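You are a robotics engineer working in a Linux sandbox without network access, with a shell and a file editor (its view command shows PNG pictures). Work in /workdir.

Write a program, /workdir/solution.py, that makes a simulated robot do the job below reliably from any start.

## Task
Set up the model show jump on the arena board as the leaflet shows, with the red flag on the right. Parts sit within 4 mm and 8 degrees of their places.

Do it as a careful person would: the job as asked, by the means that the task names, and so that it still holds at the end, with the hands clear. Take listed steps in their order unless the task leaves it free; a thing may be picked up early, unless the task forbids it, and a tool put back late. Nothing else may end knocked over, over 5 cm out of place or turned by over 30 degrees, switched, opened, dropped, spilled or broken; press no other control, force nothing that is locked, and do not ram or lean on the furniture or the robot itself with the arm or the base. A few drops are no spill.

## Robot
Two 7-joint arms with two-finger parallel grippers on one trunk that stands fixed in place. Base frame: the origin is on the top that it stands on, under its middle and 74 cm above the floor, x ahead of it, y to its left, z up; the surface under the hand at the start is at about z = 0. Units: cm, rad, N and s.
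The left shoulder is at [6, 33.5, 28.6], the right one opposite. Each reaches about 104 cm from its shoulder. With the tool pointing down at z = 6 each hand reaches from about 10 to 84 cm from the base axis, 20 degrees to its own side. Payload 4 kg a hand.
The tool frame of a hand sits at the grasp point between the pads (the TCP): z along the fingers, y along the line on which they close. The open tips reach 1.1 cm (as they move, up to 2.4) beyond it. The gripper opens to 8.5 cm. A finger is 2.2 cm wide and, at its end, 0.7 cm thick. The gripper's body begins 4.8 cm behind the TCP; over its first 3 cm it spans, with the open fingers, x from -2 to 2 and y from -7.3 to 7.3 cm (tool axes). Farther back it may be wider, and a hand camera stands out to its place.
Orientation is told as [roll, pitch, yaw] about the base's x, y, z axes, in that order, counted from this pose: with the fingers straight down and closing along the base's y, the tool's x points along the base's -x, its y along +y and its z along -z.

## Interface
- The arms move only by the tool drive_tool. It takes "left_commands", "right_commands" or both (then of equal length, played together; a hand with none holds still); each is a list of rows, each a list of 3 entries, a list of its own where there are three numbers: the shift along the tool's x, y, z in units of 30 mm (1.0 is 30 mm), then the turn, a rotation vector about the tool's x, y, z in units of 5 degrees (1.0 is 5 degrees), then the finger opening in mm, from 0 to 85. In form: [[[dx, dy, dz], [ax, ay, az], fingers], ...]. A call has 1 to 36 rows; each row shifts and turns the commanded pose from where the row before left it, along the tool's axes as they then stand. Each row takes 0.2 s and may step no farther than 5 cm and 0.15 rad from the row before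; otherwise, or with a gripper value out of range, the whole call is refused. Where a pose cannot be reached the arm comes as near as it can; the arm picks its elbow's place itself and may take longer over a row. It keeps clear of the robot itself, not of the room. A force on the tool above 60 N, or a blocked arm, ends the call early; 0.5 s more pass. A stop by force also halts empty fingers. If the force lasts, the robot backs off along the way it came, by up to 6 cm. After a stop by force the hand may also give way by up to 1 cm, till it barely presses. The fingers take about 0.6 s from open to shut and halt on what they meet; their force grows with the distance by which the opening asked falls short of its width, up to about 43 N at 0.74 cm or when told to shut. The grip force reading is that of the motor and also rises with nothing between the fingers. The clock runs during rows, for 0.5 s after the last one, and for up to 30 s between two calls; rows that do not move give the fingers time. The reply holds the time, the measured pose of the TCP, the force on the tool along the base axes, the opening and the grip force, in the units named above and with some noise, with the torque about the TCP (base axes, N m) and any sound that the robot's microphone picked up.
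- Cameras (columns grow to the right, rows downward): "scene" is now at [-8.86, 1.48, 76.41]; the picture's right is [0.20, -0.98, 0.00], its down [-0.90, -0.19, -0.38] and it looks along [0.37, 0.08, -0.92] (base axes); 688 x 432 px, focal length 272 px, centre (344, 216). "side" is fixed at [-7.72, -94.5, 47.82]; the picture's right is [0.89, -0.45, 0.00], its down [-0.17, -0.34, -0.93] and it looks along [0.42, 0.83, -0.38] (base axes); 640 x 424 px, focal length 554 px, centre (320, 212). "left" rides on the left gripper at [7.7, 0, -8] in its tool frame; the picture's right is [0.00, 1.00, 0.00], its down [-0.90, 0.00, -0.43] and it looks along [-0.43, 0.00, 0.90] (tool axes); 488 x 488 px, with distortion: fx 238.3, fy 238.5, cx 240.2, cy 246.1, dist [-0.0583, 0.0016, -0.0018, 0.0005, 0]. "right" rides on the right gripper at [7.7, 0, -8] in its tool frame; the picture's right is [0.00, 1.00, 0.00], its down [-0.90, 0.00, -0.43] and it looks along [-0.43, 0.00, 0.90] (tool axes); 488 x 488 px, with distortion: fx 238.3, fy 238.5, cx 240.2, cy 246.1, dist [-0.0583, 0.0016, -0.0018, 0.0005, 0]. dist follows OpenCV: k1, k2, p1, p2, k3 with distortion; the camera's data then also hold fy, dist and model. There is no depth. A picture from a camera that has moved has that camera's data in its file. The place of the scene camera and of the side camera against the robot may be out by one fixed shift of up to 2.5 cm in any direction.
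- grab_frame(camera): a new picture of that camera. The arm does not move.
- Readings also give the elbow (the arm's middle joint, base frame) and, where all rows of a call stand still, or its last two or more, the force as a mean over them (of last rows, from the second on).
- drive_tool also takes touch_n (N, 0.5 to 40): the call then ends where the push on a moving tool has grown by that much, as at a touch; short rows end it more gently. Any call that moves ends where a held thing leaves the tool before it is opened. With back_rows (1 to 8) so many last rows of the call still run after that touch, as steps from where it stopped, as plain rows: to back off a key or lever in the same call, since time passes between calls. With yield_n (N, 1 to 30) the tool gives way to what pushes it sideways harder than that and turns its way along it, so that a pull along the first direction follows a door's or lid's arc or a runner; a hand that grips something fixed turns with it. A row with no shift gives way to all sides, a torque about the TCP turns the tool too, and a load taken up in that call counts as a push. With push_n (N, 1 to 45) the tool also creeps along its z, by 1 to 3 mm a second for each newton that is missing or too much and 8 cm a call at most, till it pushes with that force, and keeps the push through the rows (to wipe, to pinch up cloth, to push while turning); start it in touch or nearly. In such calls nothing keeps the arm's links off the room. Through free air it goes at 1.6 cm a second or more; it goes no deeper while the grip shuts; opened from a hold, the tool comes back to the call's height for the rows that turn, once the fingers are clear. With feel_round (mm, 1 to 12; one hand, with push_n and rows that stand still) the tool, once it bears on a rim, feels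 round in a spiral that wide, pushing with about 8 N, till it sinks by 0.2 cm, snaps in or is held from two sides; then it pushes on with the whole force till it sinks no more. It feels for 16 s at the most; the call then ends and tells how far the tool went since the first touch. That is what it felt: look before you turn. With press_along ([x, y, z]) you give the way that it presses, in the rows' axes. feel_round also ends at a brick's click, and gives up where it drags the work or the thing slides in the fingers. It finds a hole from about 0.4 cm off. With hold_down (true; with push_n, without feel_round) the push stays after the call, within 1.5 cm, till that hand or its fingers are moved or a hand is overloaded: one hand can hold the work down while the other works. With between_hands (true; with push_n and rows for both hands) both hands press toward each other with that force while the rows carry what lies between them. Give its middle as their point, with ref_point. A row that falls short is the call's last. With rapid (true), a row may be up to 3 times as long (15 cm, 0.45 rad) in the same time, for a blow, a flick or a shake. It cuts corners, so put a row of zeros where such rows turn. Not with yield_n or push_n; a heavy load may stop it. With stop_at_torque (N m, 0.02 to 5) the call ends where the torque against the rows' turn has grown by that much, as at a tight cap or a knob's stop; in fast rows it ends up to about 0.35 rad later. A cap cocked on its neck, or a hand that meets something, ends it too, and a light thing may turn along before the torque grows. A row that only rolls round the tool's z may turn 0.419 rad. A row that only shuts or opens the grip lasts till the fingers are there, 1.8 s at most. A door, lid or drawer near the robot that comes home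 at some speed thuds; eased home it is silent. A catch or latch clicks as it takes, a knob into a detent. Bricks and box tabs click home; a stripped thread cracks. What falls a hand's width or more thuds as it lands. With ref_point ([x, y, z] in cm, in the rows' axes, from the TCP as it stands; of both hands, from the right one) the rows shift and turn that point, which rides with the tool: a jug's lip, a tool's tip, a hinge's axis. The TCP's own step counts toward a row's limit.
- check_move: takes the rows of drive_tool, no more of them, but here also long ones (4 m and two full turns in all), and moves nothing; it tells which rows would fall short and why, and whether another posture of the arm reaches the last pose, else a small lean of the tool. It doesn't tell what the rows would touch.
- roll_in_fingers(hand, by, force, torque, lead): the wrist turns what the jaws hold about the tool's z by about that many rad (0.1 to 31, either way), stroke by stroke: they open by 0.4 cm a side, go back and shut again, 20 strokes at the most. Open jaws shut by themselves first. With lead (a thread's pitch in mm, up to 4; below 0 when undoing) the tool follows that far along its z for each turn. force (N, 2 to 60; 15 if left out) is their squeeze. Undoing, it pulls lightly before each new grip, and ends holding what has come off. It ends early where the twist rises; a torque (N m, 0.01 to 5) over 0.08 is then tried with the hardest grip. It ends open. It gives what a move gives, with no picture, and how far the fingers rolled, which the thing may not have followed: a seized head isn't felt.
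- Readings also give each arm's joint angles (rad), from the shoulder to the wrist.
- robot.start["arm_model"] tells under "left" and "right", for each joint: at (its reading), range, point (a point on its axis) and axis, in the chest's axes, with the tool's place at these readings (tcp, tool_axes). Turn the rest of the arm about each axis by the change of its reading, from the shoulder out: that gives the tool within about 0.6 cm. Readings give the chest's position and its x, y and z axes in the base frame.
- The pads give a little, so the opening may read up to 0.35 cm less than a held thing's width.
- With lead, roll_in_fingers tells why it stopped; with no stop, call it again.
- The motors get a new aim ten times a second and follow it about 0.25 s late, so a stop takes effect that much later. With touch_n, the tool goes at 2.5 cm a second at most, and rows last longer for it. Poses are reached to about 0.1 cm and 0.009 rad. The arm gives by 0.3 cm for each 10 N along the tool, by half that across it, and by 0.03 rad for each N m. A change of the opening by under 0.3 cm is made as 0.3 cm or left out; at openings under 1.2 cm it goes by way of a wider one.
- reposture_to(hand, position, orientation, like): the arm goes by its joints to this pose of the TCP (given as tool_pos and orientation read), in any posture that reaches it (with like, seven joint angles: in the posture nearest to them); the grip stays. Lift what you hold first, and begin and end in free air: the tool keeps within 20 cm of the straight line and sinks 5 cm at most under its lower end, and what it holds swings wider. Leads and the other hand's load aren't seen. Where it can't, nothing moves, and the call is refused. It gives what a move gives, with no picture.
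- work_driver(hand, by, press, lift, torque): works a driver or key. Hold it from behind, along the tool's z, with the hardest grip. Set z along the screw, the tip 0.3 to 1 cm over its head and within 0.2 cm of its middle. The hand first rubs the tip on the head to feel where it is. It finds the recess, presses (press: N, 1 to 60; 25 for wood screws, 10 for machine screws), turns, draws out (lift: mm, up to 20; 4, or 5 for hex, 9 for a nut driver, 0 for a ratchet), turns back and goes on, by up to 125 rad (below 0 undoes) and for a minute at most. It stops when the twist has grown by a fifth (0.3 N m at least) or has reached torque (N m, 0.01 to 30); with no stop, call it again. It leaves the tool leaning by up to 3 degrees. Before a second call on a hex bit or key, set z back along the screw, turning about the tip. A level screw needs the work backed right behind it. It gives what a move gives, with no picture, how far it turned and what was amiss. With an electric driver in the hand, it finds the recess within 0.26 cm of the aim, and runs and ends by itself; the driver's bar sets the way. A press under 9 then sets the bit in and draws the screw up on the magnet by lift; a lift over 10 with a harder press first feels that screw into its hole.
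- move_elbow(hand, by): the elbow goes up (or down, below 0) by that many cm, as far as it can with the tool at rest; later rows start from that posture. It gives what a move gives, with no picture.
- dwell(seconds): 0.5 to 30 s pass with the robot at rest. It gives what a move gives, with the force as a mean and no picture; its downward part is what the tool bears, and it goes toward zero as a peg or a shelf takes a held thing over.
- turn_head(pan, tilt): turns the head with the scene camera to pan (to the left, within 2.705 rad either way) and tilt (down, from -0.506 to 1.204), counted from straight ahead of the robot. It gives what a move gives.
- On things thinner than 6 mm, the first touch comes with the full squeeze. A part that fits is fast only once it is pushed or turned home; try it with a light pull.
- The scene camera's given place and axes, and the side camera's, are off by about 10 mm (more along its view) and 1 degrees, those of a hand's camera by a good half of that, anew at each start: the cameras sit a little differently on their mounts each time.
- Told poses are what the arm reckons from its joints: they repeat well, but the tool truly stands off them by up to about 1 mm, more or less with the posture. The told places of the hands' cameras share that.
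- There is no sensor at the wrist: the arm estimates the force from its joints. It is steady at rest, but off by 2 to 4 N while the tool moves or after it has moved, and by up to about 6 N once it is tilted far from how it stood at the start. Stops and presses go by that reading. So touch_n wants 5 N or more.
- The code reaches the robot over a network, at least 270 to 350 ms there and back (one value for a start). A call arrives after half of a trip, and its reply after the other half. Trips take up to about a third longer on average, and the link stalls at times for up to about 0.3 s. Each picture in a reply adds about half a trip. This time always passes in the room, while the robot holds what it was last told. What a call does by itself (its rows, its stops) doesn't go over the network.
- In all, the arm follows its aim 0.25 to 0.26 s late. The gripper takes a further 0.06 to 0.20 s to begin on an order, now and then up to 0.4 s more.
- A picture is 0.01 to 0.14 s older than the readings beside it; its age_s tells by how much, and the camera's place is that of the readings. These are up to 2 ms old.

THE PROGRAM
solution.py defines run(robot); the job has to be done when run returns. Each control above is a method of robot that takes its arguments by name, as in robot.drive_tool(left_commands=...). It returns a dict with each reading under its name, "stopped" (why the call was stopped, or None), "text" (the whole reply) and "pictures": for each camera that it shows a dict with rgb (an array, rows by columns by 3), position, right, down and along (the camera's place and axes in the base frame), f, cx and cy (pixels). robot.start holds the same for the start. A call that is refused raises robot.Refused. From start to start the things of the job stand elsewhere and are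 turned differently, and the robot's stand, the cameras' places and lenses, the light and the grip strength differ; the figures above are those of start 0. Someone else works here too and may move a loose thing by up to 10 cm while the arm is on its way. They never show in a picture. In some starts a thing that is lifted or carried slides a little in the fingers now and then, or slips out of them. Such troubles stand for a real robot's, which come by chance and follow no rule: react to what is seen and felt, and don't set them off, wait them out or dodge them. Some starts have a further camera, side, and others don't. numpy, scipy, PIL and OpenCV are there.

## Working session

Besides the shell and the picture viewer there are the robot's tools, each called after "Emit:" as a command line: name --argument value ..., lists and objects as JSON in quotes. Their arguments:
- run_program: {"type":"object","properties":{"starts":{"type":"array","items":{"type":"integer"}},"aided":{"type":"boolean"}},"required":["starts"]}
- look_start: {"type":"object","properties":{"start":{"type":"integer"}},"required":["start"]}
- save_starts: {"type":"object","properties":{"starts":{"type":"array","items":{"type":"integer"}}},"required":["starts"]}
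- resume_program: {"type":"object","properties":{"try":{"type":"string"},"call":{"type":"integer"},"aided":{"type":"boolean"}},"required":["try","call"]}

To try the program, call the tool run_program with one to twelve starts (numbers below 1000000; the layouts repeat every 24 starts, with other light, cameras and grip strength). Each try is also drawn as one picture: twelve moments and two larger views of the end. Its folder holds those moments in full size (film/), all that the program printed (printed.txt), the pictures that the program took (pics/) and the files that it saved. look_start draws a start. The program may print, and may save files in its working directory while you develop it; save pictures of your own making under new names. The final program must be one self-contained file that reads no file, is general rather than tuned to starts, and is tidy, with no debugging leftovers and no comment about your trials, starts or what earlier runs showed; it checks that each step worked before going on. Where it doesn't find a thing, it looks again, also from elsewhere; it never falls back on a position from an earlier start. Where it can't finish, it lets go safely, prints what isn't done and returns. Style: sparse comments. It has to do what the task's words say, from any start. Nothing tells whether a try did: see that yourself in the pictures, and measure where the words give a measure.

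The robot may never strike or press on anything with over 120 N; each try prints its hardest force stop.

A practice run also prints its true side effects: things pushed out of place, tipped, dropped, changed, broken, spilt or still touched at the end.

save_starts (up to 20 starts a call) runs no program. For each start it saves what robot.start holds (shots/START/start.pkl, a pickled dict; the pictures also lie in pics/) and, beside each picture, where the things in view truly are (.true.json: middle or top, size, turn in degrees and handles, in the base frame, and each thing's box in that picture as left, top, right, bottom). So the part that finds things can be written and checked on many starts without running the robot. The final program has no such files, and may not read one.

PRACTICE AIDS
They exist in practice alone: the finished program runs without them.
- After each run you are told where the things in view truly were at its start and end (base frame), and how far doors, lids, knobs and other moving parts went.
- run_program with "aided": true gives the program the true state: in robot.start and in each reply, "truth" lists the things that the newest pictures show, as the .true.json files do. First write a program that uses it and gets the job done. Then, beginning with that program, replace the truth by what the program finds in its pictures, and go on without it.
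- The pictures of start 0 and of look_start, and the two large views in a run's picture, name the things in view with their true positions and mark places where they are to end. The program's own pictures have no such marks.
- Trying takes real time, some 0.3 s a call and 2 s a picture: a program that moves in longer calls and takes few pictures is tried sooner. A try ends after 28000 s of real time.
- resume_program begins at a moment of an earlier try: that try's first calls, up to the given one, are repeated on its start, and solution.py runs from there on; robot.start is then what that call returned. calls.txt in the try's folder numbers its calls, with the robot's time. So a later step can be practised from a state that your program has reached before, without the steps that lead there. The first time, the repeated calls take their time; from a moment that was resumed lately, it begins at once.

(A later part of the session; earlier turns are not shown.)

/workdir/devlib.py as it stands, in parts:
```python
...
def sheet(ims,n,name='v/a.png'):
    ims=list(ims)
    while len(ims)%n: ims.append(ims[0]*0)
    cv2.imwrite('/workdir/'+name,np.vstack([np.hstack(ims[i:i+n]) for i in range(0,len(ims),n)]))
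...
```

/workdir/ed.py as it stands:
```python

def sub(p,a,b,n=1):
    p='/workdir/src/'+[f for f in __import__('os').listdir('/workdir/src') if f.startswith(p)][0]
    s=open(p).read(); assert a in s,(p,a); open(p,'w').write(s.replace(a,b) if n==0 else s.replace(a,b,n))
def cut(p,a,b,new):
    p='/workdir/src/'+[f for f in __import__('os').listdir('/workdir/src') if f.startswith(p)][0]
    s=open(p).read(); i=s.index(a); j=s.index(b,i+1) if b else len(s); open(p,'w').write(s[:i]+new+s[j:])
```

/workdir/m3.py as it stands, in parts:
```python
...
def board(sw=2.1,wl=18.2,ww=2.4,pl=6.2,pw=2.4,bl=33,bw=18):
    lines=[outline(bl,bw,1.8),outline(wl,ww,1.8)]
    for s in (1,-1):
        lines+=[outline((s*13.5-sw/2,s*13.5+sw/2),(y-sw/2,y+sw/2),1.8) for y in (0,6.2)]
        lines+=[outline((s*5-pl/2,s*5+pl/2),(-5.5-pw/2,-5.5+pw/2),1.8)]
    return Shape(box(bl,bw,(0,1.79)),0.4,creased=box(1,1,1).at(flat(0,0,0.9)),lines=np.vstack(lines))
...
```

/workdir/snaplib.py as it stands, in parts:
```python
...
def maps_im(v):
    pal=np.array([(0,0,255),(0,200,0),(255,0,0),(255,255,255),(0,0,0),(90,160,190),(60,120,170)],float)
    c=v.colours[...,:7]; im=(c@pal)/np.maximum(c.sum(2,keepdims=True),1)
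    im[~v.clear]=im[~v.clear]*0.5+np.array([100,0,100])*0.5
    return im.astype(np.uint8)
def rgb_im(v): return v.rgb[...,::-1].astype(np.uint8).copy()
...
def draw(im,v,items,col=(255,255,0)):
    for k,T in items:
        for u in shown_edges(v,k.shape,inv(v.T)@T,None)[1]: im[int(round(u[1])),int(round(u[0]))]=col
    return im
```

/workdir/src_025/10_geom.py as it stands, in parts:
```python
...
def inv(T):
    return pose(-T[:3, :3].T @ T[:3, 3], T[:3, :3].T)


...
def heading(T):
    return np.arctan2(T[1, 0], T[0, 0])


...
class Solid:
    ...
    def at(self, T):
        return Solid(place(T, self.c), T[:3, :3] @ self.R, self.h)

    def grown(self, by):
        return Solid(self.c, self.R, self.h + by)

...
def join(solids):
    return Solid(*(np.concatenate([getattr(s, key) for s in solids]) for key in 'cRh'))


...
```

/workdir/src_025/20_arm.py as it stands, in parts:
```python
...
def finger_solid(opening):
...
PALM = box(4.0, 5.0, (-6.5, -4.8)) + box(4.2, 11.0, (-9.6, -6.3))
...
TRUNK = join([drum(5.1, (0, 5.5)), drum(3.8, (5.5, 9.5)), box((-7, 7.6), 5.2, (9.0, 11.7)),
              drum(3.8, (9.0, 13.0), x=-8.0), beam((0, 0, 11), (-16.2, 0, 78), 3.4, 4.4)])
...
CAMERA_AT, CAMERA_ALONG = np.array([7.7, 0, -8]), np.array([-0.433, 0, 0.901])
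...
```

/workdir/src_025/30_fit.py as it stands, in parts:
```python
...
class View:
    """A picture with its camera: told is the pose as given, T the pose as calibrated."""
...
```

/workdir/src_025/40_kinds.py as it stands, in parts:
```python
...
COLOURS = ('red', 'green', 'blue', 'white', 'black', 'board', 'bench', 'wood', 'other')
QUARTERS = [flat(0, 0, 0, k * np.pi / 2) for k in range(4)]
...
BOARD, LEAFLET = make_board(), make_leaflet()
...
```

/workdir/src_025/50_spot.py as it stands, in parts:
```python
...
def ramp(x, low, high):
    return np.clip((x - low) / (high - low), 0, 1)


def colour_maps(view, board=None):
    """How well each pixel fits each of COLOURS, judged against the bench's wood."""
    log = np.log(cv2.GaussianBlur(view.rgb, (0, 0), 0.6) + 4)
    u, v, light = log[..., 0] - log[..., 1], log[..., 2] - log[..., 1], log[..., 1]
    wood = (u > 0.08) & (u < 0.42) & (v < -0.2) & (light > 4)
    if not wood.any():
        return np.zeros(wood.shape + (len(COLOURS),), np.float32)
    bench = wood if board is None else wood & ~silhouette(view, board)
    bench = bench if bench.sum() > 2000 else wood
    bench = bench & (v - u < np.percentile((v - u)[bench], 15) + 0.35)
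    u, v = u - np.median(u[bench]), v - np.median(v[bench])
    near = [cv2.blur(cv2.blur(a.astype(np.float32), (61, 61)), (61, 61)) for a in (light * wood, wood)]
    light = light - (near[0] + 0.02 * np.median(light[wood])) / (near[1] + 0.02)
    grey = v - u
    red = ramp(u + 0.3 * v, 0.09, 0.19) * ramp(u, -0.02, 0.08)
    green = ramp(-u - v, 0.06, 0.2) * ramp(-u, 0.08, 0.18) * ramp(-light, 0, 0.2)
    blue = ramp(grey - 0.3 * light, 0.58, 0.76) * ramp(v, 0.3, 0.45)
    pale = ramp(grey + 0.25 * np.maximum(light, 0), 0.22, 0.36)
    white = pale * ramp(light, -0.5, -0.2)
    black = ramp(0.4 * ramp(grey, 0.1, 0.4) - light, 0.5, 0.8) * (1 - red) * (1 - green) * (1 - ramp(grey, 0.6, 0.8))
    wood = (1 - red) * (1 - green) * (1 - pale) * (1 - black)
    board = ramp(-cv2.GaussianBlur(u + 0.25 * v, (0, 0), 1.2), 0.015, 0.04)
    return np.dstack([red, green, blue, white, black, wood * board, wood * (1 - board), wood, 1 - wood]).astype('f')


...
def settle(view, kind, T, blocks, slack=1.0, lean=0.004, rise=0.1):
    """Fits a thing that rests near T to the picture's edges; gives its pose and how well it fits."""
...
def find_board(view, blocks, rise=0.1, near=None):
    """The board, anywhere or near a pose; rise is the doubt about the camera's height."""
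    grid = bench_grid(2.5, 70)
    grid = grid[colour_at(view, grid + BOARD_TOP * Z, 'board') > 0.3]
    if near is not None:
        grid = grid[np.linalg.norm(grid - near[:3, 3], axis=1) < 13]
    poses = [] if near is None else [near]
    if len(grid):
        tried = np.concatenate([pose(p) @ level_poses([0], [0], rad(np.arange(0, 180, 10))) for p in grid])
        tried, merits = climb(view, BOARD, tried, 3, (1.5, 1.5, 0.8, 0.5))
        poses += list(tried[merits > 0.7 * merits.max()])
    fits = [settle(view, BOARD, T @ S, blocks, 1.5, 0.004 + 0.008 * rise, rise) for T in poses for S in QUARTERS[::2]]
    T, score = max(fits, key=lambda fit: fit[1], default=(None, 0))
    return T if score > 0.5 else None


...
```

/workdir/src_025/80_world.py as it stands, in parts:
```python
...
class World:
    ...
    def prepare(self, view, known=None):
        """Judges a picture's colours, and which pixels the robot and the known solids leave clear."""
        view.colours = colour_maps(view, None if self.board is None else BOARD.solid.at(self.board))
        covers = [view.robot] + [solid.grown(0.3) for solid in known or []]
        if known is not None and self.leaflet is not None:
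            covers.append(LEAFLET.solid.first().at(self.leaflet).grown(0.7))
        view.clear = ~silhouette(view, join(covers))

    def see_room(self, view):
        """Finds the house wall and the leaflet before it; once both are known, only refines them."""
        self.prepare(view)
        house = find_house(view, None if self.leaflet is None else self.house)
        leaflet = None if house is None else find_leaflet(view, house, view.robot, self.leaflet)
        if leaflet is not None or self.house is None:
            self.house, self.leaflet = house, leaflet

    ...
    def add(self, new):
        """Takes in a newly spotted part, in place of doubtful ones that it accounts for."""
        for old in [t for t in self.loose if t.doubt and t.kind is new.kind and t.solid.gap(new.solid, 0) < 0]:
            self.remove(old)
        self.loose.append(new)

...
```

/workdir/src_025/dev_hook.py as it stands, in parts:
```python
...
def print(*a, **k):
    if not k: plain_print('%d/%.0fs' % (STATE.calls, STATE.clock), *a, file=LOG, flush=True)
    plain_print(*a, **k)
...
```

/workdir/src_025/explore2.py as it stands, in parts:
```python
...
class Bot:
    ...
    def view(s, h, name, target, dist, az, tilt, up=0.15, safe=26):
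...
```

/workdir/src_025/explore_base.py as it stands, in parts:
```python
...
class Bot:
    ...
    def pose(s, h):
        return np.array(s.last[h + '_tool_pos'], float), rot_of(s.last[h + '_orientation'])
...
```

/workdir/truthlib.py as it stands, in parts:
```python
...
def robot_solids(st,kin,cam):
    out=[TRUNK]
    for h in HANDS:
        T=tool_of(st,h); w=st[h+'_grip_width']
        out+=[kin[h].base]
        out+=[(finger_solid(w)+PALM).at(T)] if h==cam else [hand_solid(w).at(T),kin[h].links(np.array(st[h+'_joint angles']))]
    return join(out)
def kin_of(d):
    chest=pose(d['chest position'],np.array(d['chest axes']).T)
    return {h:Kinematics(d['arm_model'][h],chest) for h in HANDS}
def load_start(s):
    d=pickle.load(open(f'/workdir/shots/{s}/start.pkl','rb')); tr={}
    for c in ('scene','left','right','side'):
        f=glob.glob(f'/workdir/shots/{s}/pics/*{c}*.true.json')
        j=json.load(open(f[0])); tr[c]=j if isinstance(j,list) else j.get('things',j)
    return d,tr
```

View /workdir/v/cs.png

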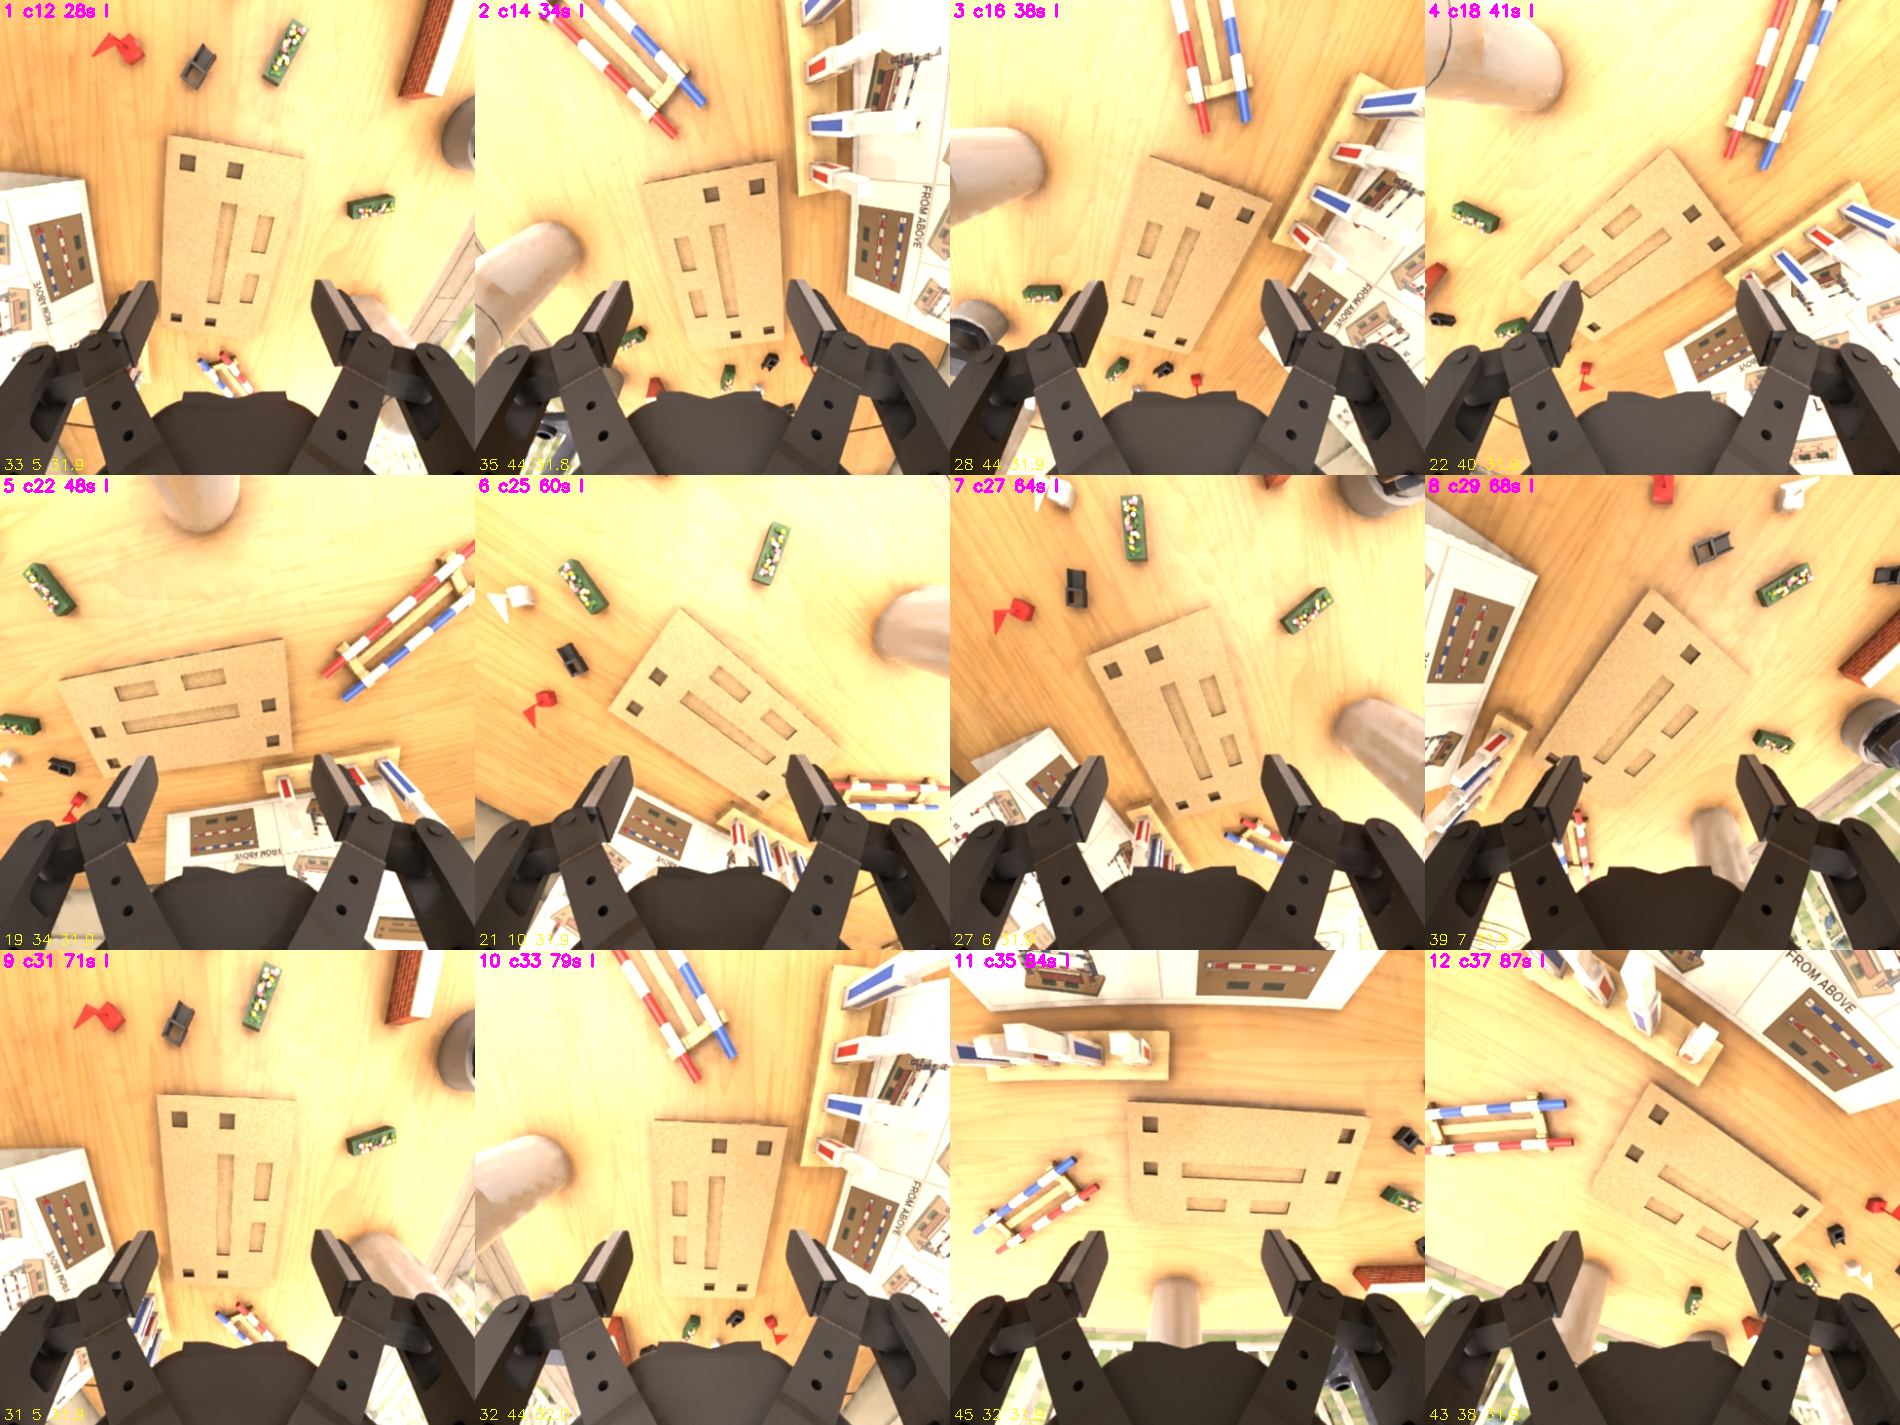

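```bash
cd /workdir && export OMP_NUM_THREADS=1 && cat truthlib.py | head -50; cat runs/045_start2002/pics/016_left.json | head -c 600; sed -n 110,222p src/30_fit.py
```

```text
from devlib import *
from scipy.optimize import least_squares
def kind_of(n):
    return {'arena board':BOARD,'short standard':STANDARD['short'],'tall standard':STANDARD['tall'],'jump cup':CUP,'red striped pole':POLE['short'],'blue striped pole':POLE['tall'],'brick wall':WALL,'flower planter':PLANTER,'white flag':FLAG[-1],'red flag':FLAG[1]}.get(n)
def true_pose(t):
    k=kind_of(t['name'])
    return flat(*t['centre'],rad(t['yaw']))@pose(-k.middle)
def robot_solids(st,kin,cam):
    out=[TRUNK]
    for h in HANDS:
        T=tool_of(st,h); w=st[h+'_grip_width']
        out+=[kin[h].base]
        out+=[(finger_solid(w)+PALM).at(T)] if h==cam else [hand_solid(w).at(T),kin[h].links(np.array(st[h+'_joint angles']))]
    return join(out)
def kin_of(d):
    chest=pose(d['chest position'],np.array(d['chest axes']).T)
    return {h:Kinematics(d['arm_model'][h],chest) for h in HANDS}
def load_start(s):
    d=pickle.load(open(f'/workdir/shots/{s}/start.pkl','rb')); tr={}
    for c in ('scene','left','right','side'):
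        f=glob.glob(f'/workdir/shots/{s}/pics/*{c}*.true.json')
        j=json.load(open(f[0])); tr[c]=j if isinstance(j,list) else j.get('things',j)
    return d,tr
{"position": [33.04, 4.92, 31.9], "right": [-0.9913, -0.1322, 0.0006], "down": [-0.119, 0.8944, 0.4312], "along": [-0.0576, 0.4273, -0.9023], "f": 238.3, "cx": 240.2, "cy": 246.1, "fy": 238.5, "dist": [-0.0583, 0.0016, -0.0018, 0.0005, 0], "model": "radial", "age_s": 0.022}        p, t = np.vstack([self.points, p]), np.vstack([self.tangents, t])
        shows = ~self.solid.hides(eye, p)
        return p[shows], t[shows]


class Edges:
    """Points on edges with their directions, on a solid that may hide them."""

    def __init__(self, solid, points, tangents):
        self.solid, self.points, self.tangents = solid, points, tangents

    def edges(self, eye):
        shows = ~self.solid.hides(eye, self.points)
        return self.points[shows], self.tangents[shows]


def thinned(shares):
    """An even choice of entries, each with its share."""
    return np.arange(len(shares)) * 0.618 % 1 < shares


def shown_edges(view, shape, M, blocks):
    """Edge points of a shape at M in the camera's frame, with their pixels and normals."""
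    p, t = shape.edges(inv(M)[:3, 3])
    seen = place(M, p)
    uv = view.pixels(seen)
    along = view.pixels(place(M, p + 0.05 * t)) - uv
    keep = view.inside(uv, 4) & (seen[:, 2] > 2)
    keep &= np.linalg.norm(along, axis=1) * seen[:, 2] > 0.01 * view.f[0]
    if blocks is not None and keep.any():
        keep[keep] = ~blocks.hides(np.zeros(3), seen[keep])
    return p[keep], uv[keep], unit(along[keep])[:, ::-1] * [1, -1]


def edge_count(view, shape, T, blocks):
    return len(shown_edges(view, shape, inv(view.T) @ T, blocks.at(inv(view.T)))[0])


def edges_across(view, uv, normal, reach):
    """How far along each pixel's normal the picture's edge lies, within about reach pixels, and its strength."""
    if not len(uv):
        return np.zeros(0), np.zeros(0)
    along = normal[:, ::-1] * [1, -1]
    steps = np.arange(-2 * np.ceil(reach) - 4, 2 * np.ceil(reach) + 5) / 2
    line = uv[:, None] + steps[:, None] * normal[:, None]
    profile = sum(view.sample(view.tone, line + k * along[:, None]) for k in (-1.2, 0, 1.2)) / 3
    slope = np.linalg.norm(profile[:, 2:] - profile[:, :-2], axis=2)
    slope *= 10 / np.sqrt(profile.mean((1, 2)) + 15)[:, None]
    before, here, after, steps = slope[:, :-2], slope[:, 1:-1], slope[:, 2:], steps[2:-2]
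    merit = np.sqrt(here) * ((here >= before) & (here > after)) * np.exp(-(steps / reach) ** 2)
    rows, best = np.arange(len(uv)), merit.argmax(1)
    a, b, c = before[rows, best], here[rows, best], after[rows, best]
    off = steps[best] + np.clip(0.25 * (a - c) / np.minimum(a - 2 * b + c, -1e-6), -0.5, 0.5)
    return off, np.where(merit[rows, best] > 0, b, 0)


def match_edges(view, shape, M, blocks, reach):
    """The picture's edge across each of a shape's edge points; weak or crowded ones weigh less."""
    p, uv, normal = shown_edges(view, shape, M, blocks)
    off, strength = edges_across(view, uv, normal, reach)
    weight = np.clip((strength - 4) / 14, 0, 1)
    if reach < 3:
        d = uv[None] - uv[:, None]
        across, along = (np.abs((d * way[:, None]).sum(2)) for way in (normal, normal[:, ::-1] * [1, -1]))
        crowd = (along < 4) & (across > 0.3) & (across < 2.8) & (np.abs(normal @ normal.T) > 0.9)
        weight = weight * np.where(crowd.any(1) & isinstance(shape, Shape), 0.15, 1)
    return SimpleNamespace(p=p, uv=uv + off[:, None] * normal, normal=normal, weight=weight, off=off, strength=strength)


def sweep(view, shape, T, blocks, pivot, shifts, axis, most):
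    """T after the shift and the turn, in a pivot's frame, that lay most of a shape's edges on the picture's."""
    points, _, normal = shown_edges(view, shape, inv(view.T) @ T, blocks.at(inv(view.T)))
    if not len(points):
        return T
    points, contrast = place(inv(pivot) @ T, points), view.contrast()
    products = np.column_stack([normal[:, 0] ** 2, 2 * normal.prod(1), normal[:, 1] ** 2])
    step = 0.12 / max(np.linalg.norm(np.cross(points, axis), axis=1).max(), 3)
    options = []
    for turn in step * np.arange(-int(most / step), int(most / step) + 1):
        uv = view.pixels(place(inv(view.T) @ pivot, shifts[:, None] + points @ spin(axis * turn).T).astype('f'))
        far = np.linalg.norm(shifts, axis=1) + 5 * abs(turn)
        merits = (view.sample(contrast, uv) * products).sum(2).mean(1) - 0.03 * far - 0.04 * np.minimum(far / 0.3, 1)
        options.append((merits.max(), pose(shifts[merits.argmax()], spin(axis * turn))))
    return pivot @ max(options, key=lambda option: option[0])[1] @ inv(pivot) @ T


def fit_edges(sights, poses, sigma, reaches):
    """Fits parameters x, with spread sigma about 0, so that the shapes' edges meet the pictures'.

    Each sight is (view, shape, blocking solid or None); poses(x) gives each one's pose in its camera.
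    """
    sigma = np.asarray(sigma, float)
    sights = [(v, s, None if b is None else b.at(inv(v.T))) for v, s, b in sights]
    x, H = np.zeros(len(sigma)), np.eye(len(sigma))
    for reach in reaches:
        found = [match_edges(v, s, M, b, reach) for (v, s, b), M in zip(sights, poses(x * sigma))]
        weight = np.concatenate([m.weight for m in found])

        def miss(x):
            return np.concatenate([((v.pixels(place(M, m.p)) - m.uv) * m.normal).sum(1)
                                   for (v, _, _), M, m in zip(sights, poses(x * sigma), found)])

        r = miss(x)
        J = np.column_stack([(miss(x + 1e-4 * e) - r) / 1e-4 for e in np.eye(len(x))])
        step = np.zeros(len(x))
        for _ in range(5):
            w = weight / (1 + ((r + J @ step) / (0.3 * reach)) ** 2) ** 2 / max(1, reach / 2)
            H = J.T @ (w[:, None] * J) + np.eye(len(x))
            step = -np.linalg.solve(H, J.T @ (w * r) + x)
        x += step
    hits = [(np.abs(m.off) < 0.9) * np.clip((m.strength - 4) / 6, 0, 1) for m in found]
    return SimpleNamespace(x=x * sigma, spread=np.sqrt(np.diag(np.linalg.inv(H))) * sigma, found=found,
                           count=[len(h) for h in hits], score=[h.sum() / max(len(h), 8) for h in hits])
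```

Emit:
save_starts --starts '[2002]'

```text
shots/2002: start.pkl, pics/000_scene.true.json, pics/000_right.true.json, pics/000_left.true.json, pics/000_side.true.json
```

```bash
cd /workdir && export OMP_NUM_THREADS=1 && cat > o1.py <<'EOF'
from snaplib import *
import os
def load_pic(f):
    j=json.load(open(f[:-3]+'json')); j['rgb']=cv2.imread(f)[...,::-1]; return j
def hand_view(f):
    v=View(load_pic(f)); 
    R=np.column_stack([[0,1,0],[-0.9,0,-0.43],[-0.43,0,0.9]]); M=pose(CAMERA_AT,Rotation.from_matrix(R).as_matrix())
    v.tool=v.told@inv(M); v.robot=join([TRUNK.grown(.8),(finger_solid(8.5).grown(.2)+PALM).at(v.tool)]); v.slop=0; return v
if __name__=='__main__':
    d,tr=load_start(2002); kin=kin_of(d); w=World()
    v=View(load_pic('runs/045_start2002/pics/001_scene.png')); v.robot=robot_solids(d,kin,'scene').grown(.8)
    w.see_room(v); w.board=find_board(v,v.robot,1.5); print('scene board',w.board[:3,3],np.degrees(heading(w.board)))
    ims=[]
    for f in sorted(glob.glob('runs/045_start2002/pics/0[1-9]*left.png'))[:12]:
        v=hand_view(f); w.prepare(v); T=find_board(v,v.robot,0.7,w.board)
        s=[settle(v,BOARD,w.board@S,v.robot,1.5,0.004+0.008*.7,.7)[1] for S in QUARTERS[::2]]
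        print(os.path.basename(f),None if T is None else (T[:3,3],np.degrees(heading(T))),np.round(s,2),'clipped R,G,B',(v.rgb>=250).mean((0,1)).round(2))
        ims+=[draw(rgb_im(v),v,[(BOARD,w.board)],(255,0,255)),maps_im(v)]
    sheet(ims[:12],4)
EOF
python o1.py
```

```text
scene board [31.609 24.61   3.61 ] -92.48151505265513
016_left.png None [0.19 0.17] clipped R,G,B [0.62 0.2  0.03]
019_left.png None [0.3  0.26] clipped R,G,B [0.57 0.24 0.03]
021_left.png None [0.22 0.2 ] clipped R,G,B [0.57 0.2  0.01]
024_left.png None [0.22 0.11] clipped R,G,B [0.63 0.25 0.04]
029_left.png None [0.31 0.13] clipped R,G,B [0.6  0.17 0.01]
033_left.png None [0.15 0.14] clipped R,G,B [0.68 0.33 0.02]
036_left.png None [0.19 0.2 ] clipped R,G,B [0.57 0.17 0.01]
038_left.png None [0.11 0.12] clipped R,G,B [0.5  0.08 0.  ]
041_left.png None [0.2  0.18] clipped R,G,B [0.63 0.23 0.03]
044_left.png None [0.28 0.22] clipped R,G,B [0.6  0.3  0.05]
046_left.png None [0.12 0.09] clipped R,G,B [0.58 0.16 0.03]
049_left.png None [0.11 0.11] clipped R,G,B [0.59 0.22 0.03]
```

View /workdir/v/a.png

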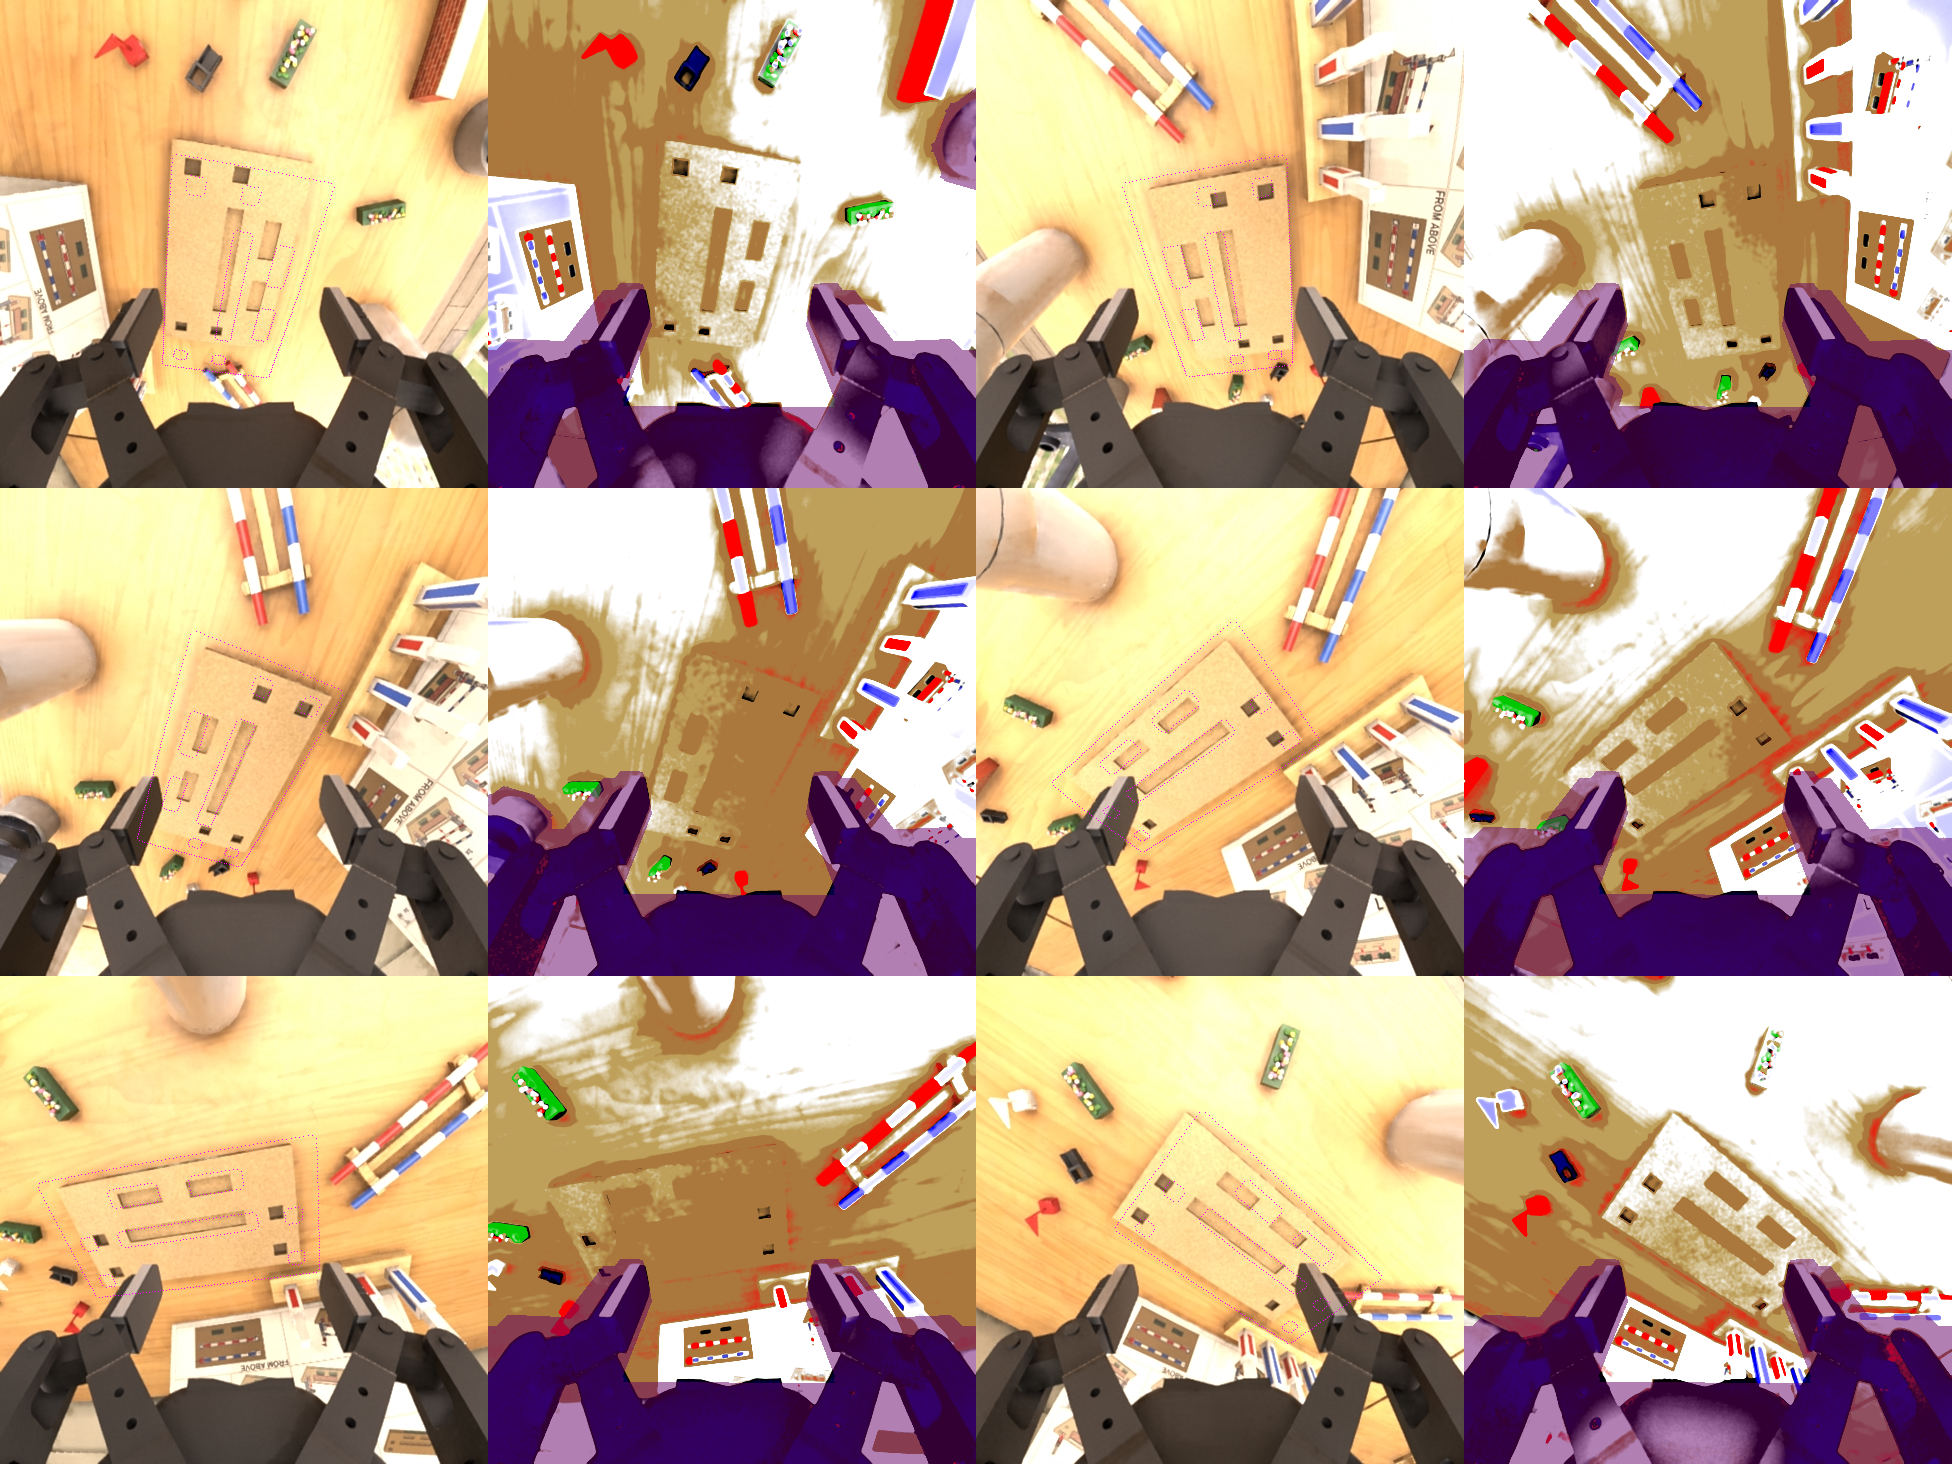

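```bash
cd /workdir && export OMP_NUM_THREADS=1 && cat > o2.py <<'EOF'
import glob,cv2,numpy as np,os
rows=[]; seen=set()
for d in sorted(glob.glob('runs/0*_start*')):
    st=d.split('start')[1]
    if st in seen: continue
    got=False
    for cam in ('left','right','scene'):
        fs=sorted(f for f in glob.glob(d+'/pics/*_%s.png'%cam) if not os.path.basename(f).startswith('000'))
        if len(fs)<2: continue
        fs=fs[:4]; got=True
        c=np.mean([(cv2.imread(f)[...,::-1]>=250).mean((0,1)) for f in fs],0)
        rows.append((c[0],c[1],c[2],d,cam))
    if got: seen.add(st)
rows.sort(reverse=True)
print(len(seen),len(rows))
for r in rows[:22]: print('%.2f %.2f %.2f %s %s'%r)
print(np.percentile([r[0] for r in rows],[50,75,90,95]))
print('by G'); 
for r in sorted(rows,key=lambda r:-r[1])[:10]: print('%.2f %.2f %.2f %s %s'%r)
EOF
python o2.py; python - <<'EOF'
import cv2,numpy as np
im=cv2.imread('/workdir/runs/045_start2002/pics/033_left.png')[...,::-1]
for name,(u,v) in dict(burnt=(250,40),burnt2=(330,40),burnt3=(400,250),mid=(100,30),dark=(20,250),board=(250,200),flag=(45,125),leaflet=(200,345),arm=(440,150)).items(): print(name,im[v-2:v+3,u-2:u+3].reshape(-1,3).mean(0).round())
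m=(im[:300]>=250)[...,1]; print(np.percentile(im[:300][m][:,2],[1,10,50,90,95,99]))
EOF
```

```text
128 379
0.60 0.22 0.03 runs/045_start2002 left
0.52 0.25 0.07 runs/021_start14 right
0.44 0.12 0.03 runs/028_start108 left
0.42 0.11 0.03 runs/037_start1239 left
0.36 0.09 0.04 runs/038_start1306 left
0.31 0.05 0.02 runs/028_start108 right
0.30 0.05 0.00 runs/037_start1230 right
0.30 0.03 0.01 runs/037_start1232 right
0.28 0.03 0.00 runs/045_start2000 right
0.28 0.08 0.04 runs/031_start1117 left
0.27 0.02 0.00 runs/023_start55 right
0.27 0.03 0.00 runs/031_start1119 right
0.26 0.08 0.01 runs/021_start14 left
0.24 0.06 0.01 runs/037_start1242 right
0.23 0.09 0.07 runs/028_start108 scene
0.23 0.01 0.00 runs/038_start1307 left
0.22 0.03 0.01 runs/028_start96 left
0.21 0.05 0.01 runs/037_start1232 scene
0.21 0.04 0.02 runs/029_start1024 right
0.21 0.03 0.02 runs/029_start1024 left
0.21 0.04 0.00 runs/043_start1405 left
0.19 0.05 0.03 runs/024_start59 right
[0.00686454 0.05926194 0.15203217 0.20591806]
by G
0.52 0.25 0.07 runs/021_start14 right
0.60 0.22 0.03 runs/045_start2002 left
0.44 0.12 0.03 runs/028_start108 left
0.42 0.11 0.03 runs/037_start1239 left
0.23 0.09 0.07 runs/028_start108 scene
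0.36 0.09 0.04 runs/038_start1306 left
0.26 0.08 0.01 runs/021_start14 left
0.28 0.08 0.04 runs/031_start1117 left
0.24 0.06 0.01 runs/037_start1242 right
0.15 0.06 0.03 runs/028_start103 left
burnt [255. 255. 217.]
burnt2 [255. 255. 209.]
burnt3 [255. 255. 170.]
mid [255. 255. 178.]
dark [254. 202. 117.]
board [231. 178. 119.]
flag [255. 255. 254.]
leaflet [246. 238. 209.]
arm [246. 201. 164.]
[156. 167. 187. 212. 215. 232.]
```

```bash
cd /workdir && export OMP_NUM_THREADS=1 && python - <<'EOF'
from ed import *
sub('50','''def colour_maps(view, board=None):
    """How well each pixel fits each of COLOURS, judged against the bench's wood."""
    log = np.log(cv2.GaussianBlur(view.rgb, (0, 0), 0.6) + 4)
''','''def unburnt(rgb, u, v, white_v):
    """The red and blue tints against wood, made good where red, or also green, is overexposed short of white."""
    white_blue = min(255 * np.exp(white_v), 236)
    v = v - np.maximum(v, 0) * ramp(rgb[..., 1], 246, 253) * (1 - ramp(rgb[..., 2], white_blue - 4, white_blue + 8))
    return u + np.maximum(-0.5 * np.maximum(v, 0) - u, 0) * ramp(rgb[..., 0], 246, 253), v


def colour_maps(view, board=None):
    """How well each pixel fits each of COLOURS, judged against the bench's wood."""
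    log = np.log(view.tone + 4)
''')
sub('50','''    u, v = u - np.median(u[bench]), v - np.median(v[bench])
''','''    u, v = unburnt(view.tone, u - np.median(u[bench]), v - np.median(v[bench]), np.median(v[bench]) + 0.38)
    wood |= (view.tone[..., 0] > 250) & (np.abs(v - u) < 0.2)
''')
sub('50','''    poses = [] if near is None else [near]
''','''    poses = [] if near is None else [near]
''')
EOF
python o1.py | cut -c1-100
```

```text
scene board [31.609 24.61   3.61 ] -92.48151505265513
016_left.png (array([32.73 , 23.244, -1.169]), np.float64(-91.86473033305452)) [0.19 0.17] clipped R
019_left.png None [0.3  0.26] clipped R,G,B [0.57 0.24 0.03]
021_left.png None [0.22 0.2 ] clipped R,G,B [0.57 0.2  0.01]
024_left.png None [0.22 0.11] clipped R,G,B [0.63 0.25 0.04]
029_left.png None [0.31 0.13] clipped R,G,B [0.6  0.17 0.01]
033_left.png (array([32.953, 21.103, -1.204]), np.float64(-91.7677955882742)) [0.15 0.14] clipped R,
036_left.png None [0.19 0.2 ] clipped R,G,B [0.57 0.17 0.01]
038_left.png None [0.11 0.12] clipped R,G,B [0.5  0.08 0.  ]
041_left.png (array([32.754, 23.241, -1.156]), np.float64(-91.87550034911331)) [0.2  0.18] clipped R
044_left.png (array([32.881, 22.654, -1.212]), np.float64(-91.8406788783094)) [0.28 0.22] clipped R,
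046_left.png None [0.12 0.09] clipped R,G,B [0.58 0.16 0.03]
049_left.png None [0.11 0.11] clipped R,G,B [0.59 0.22 0.03]
```

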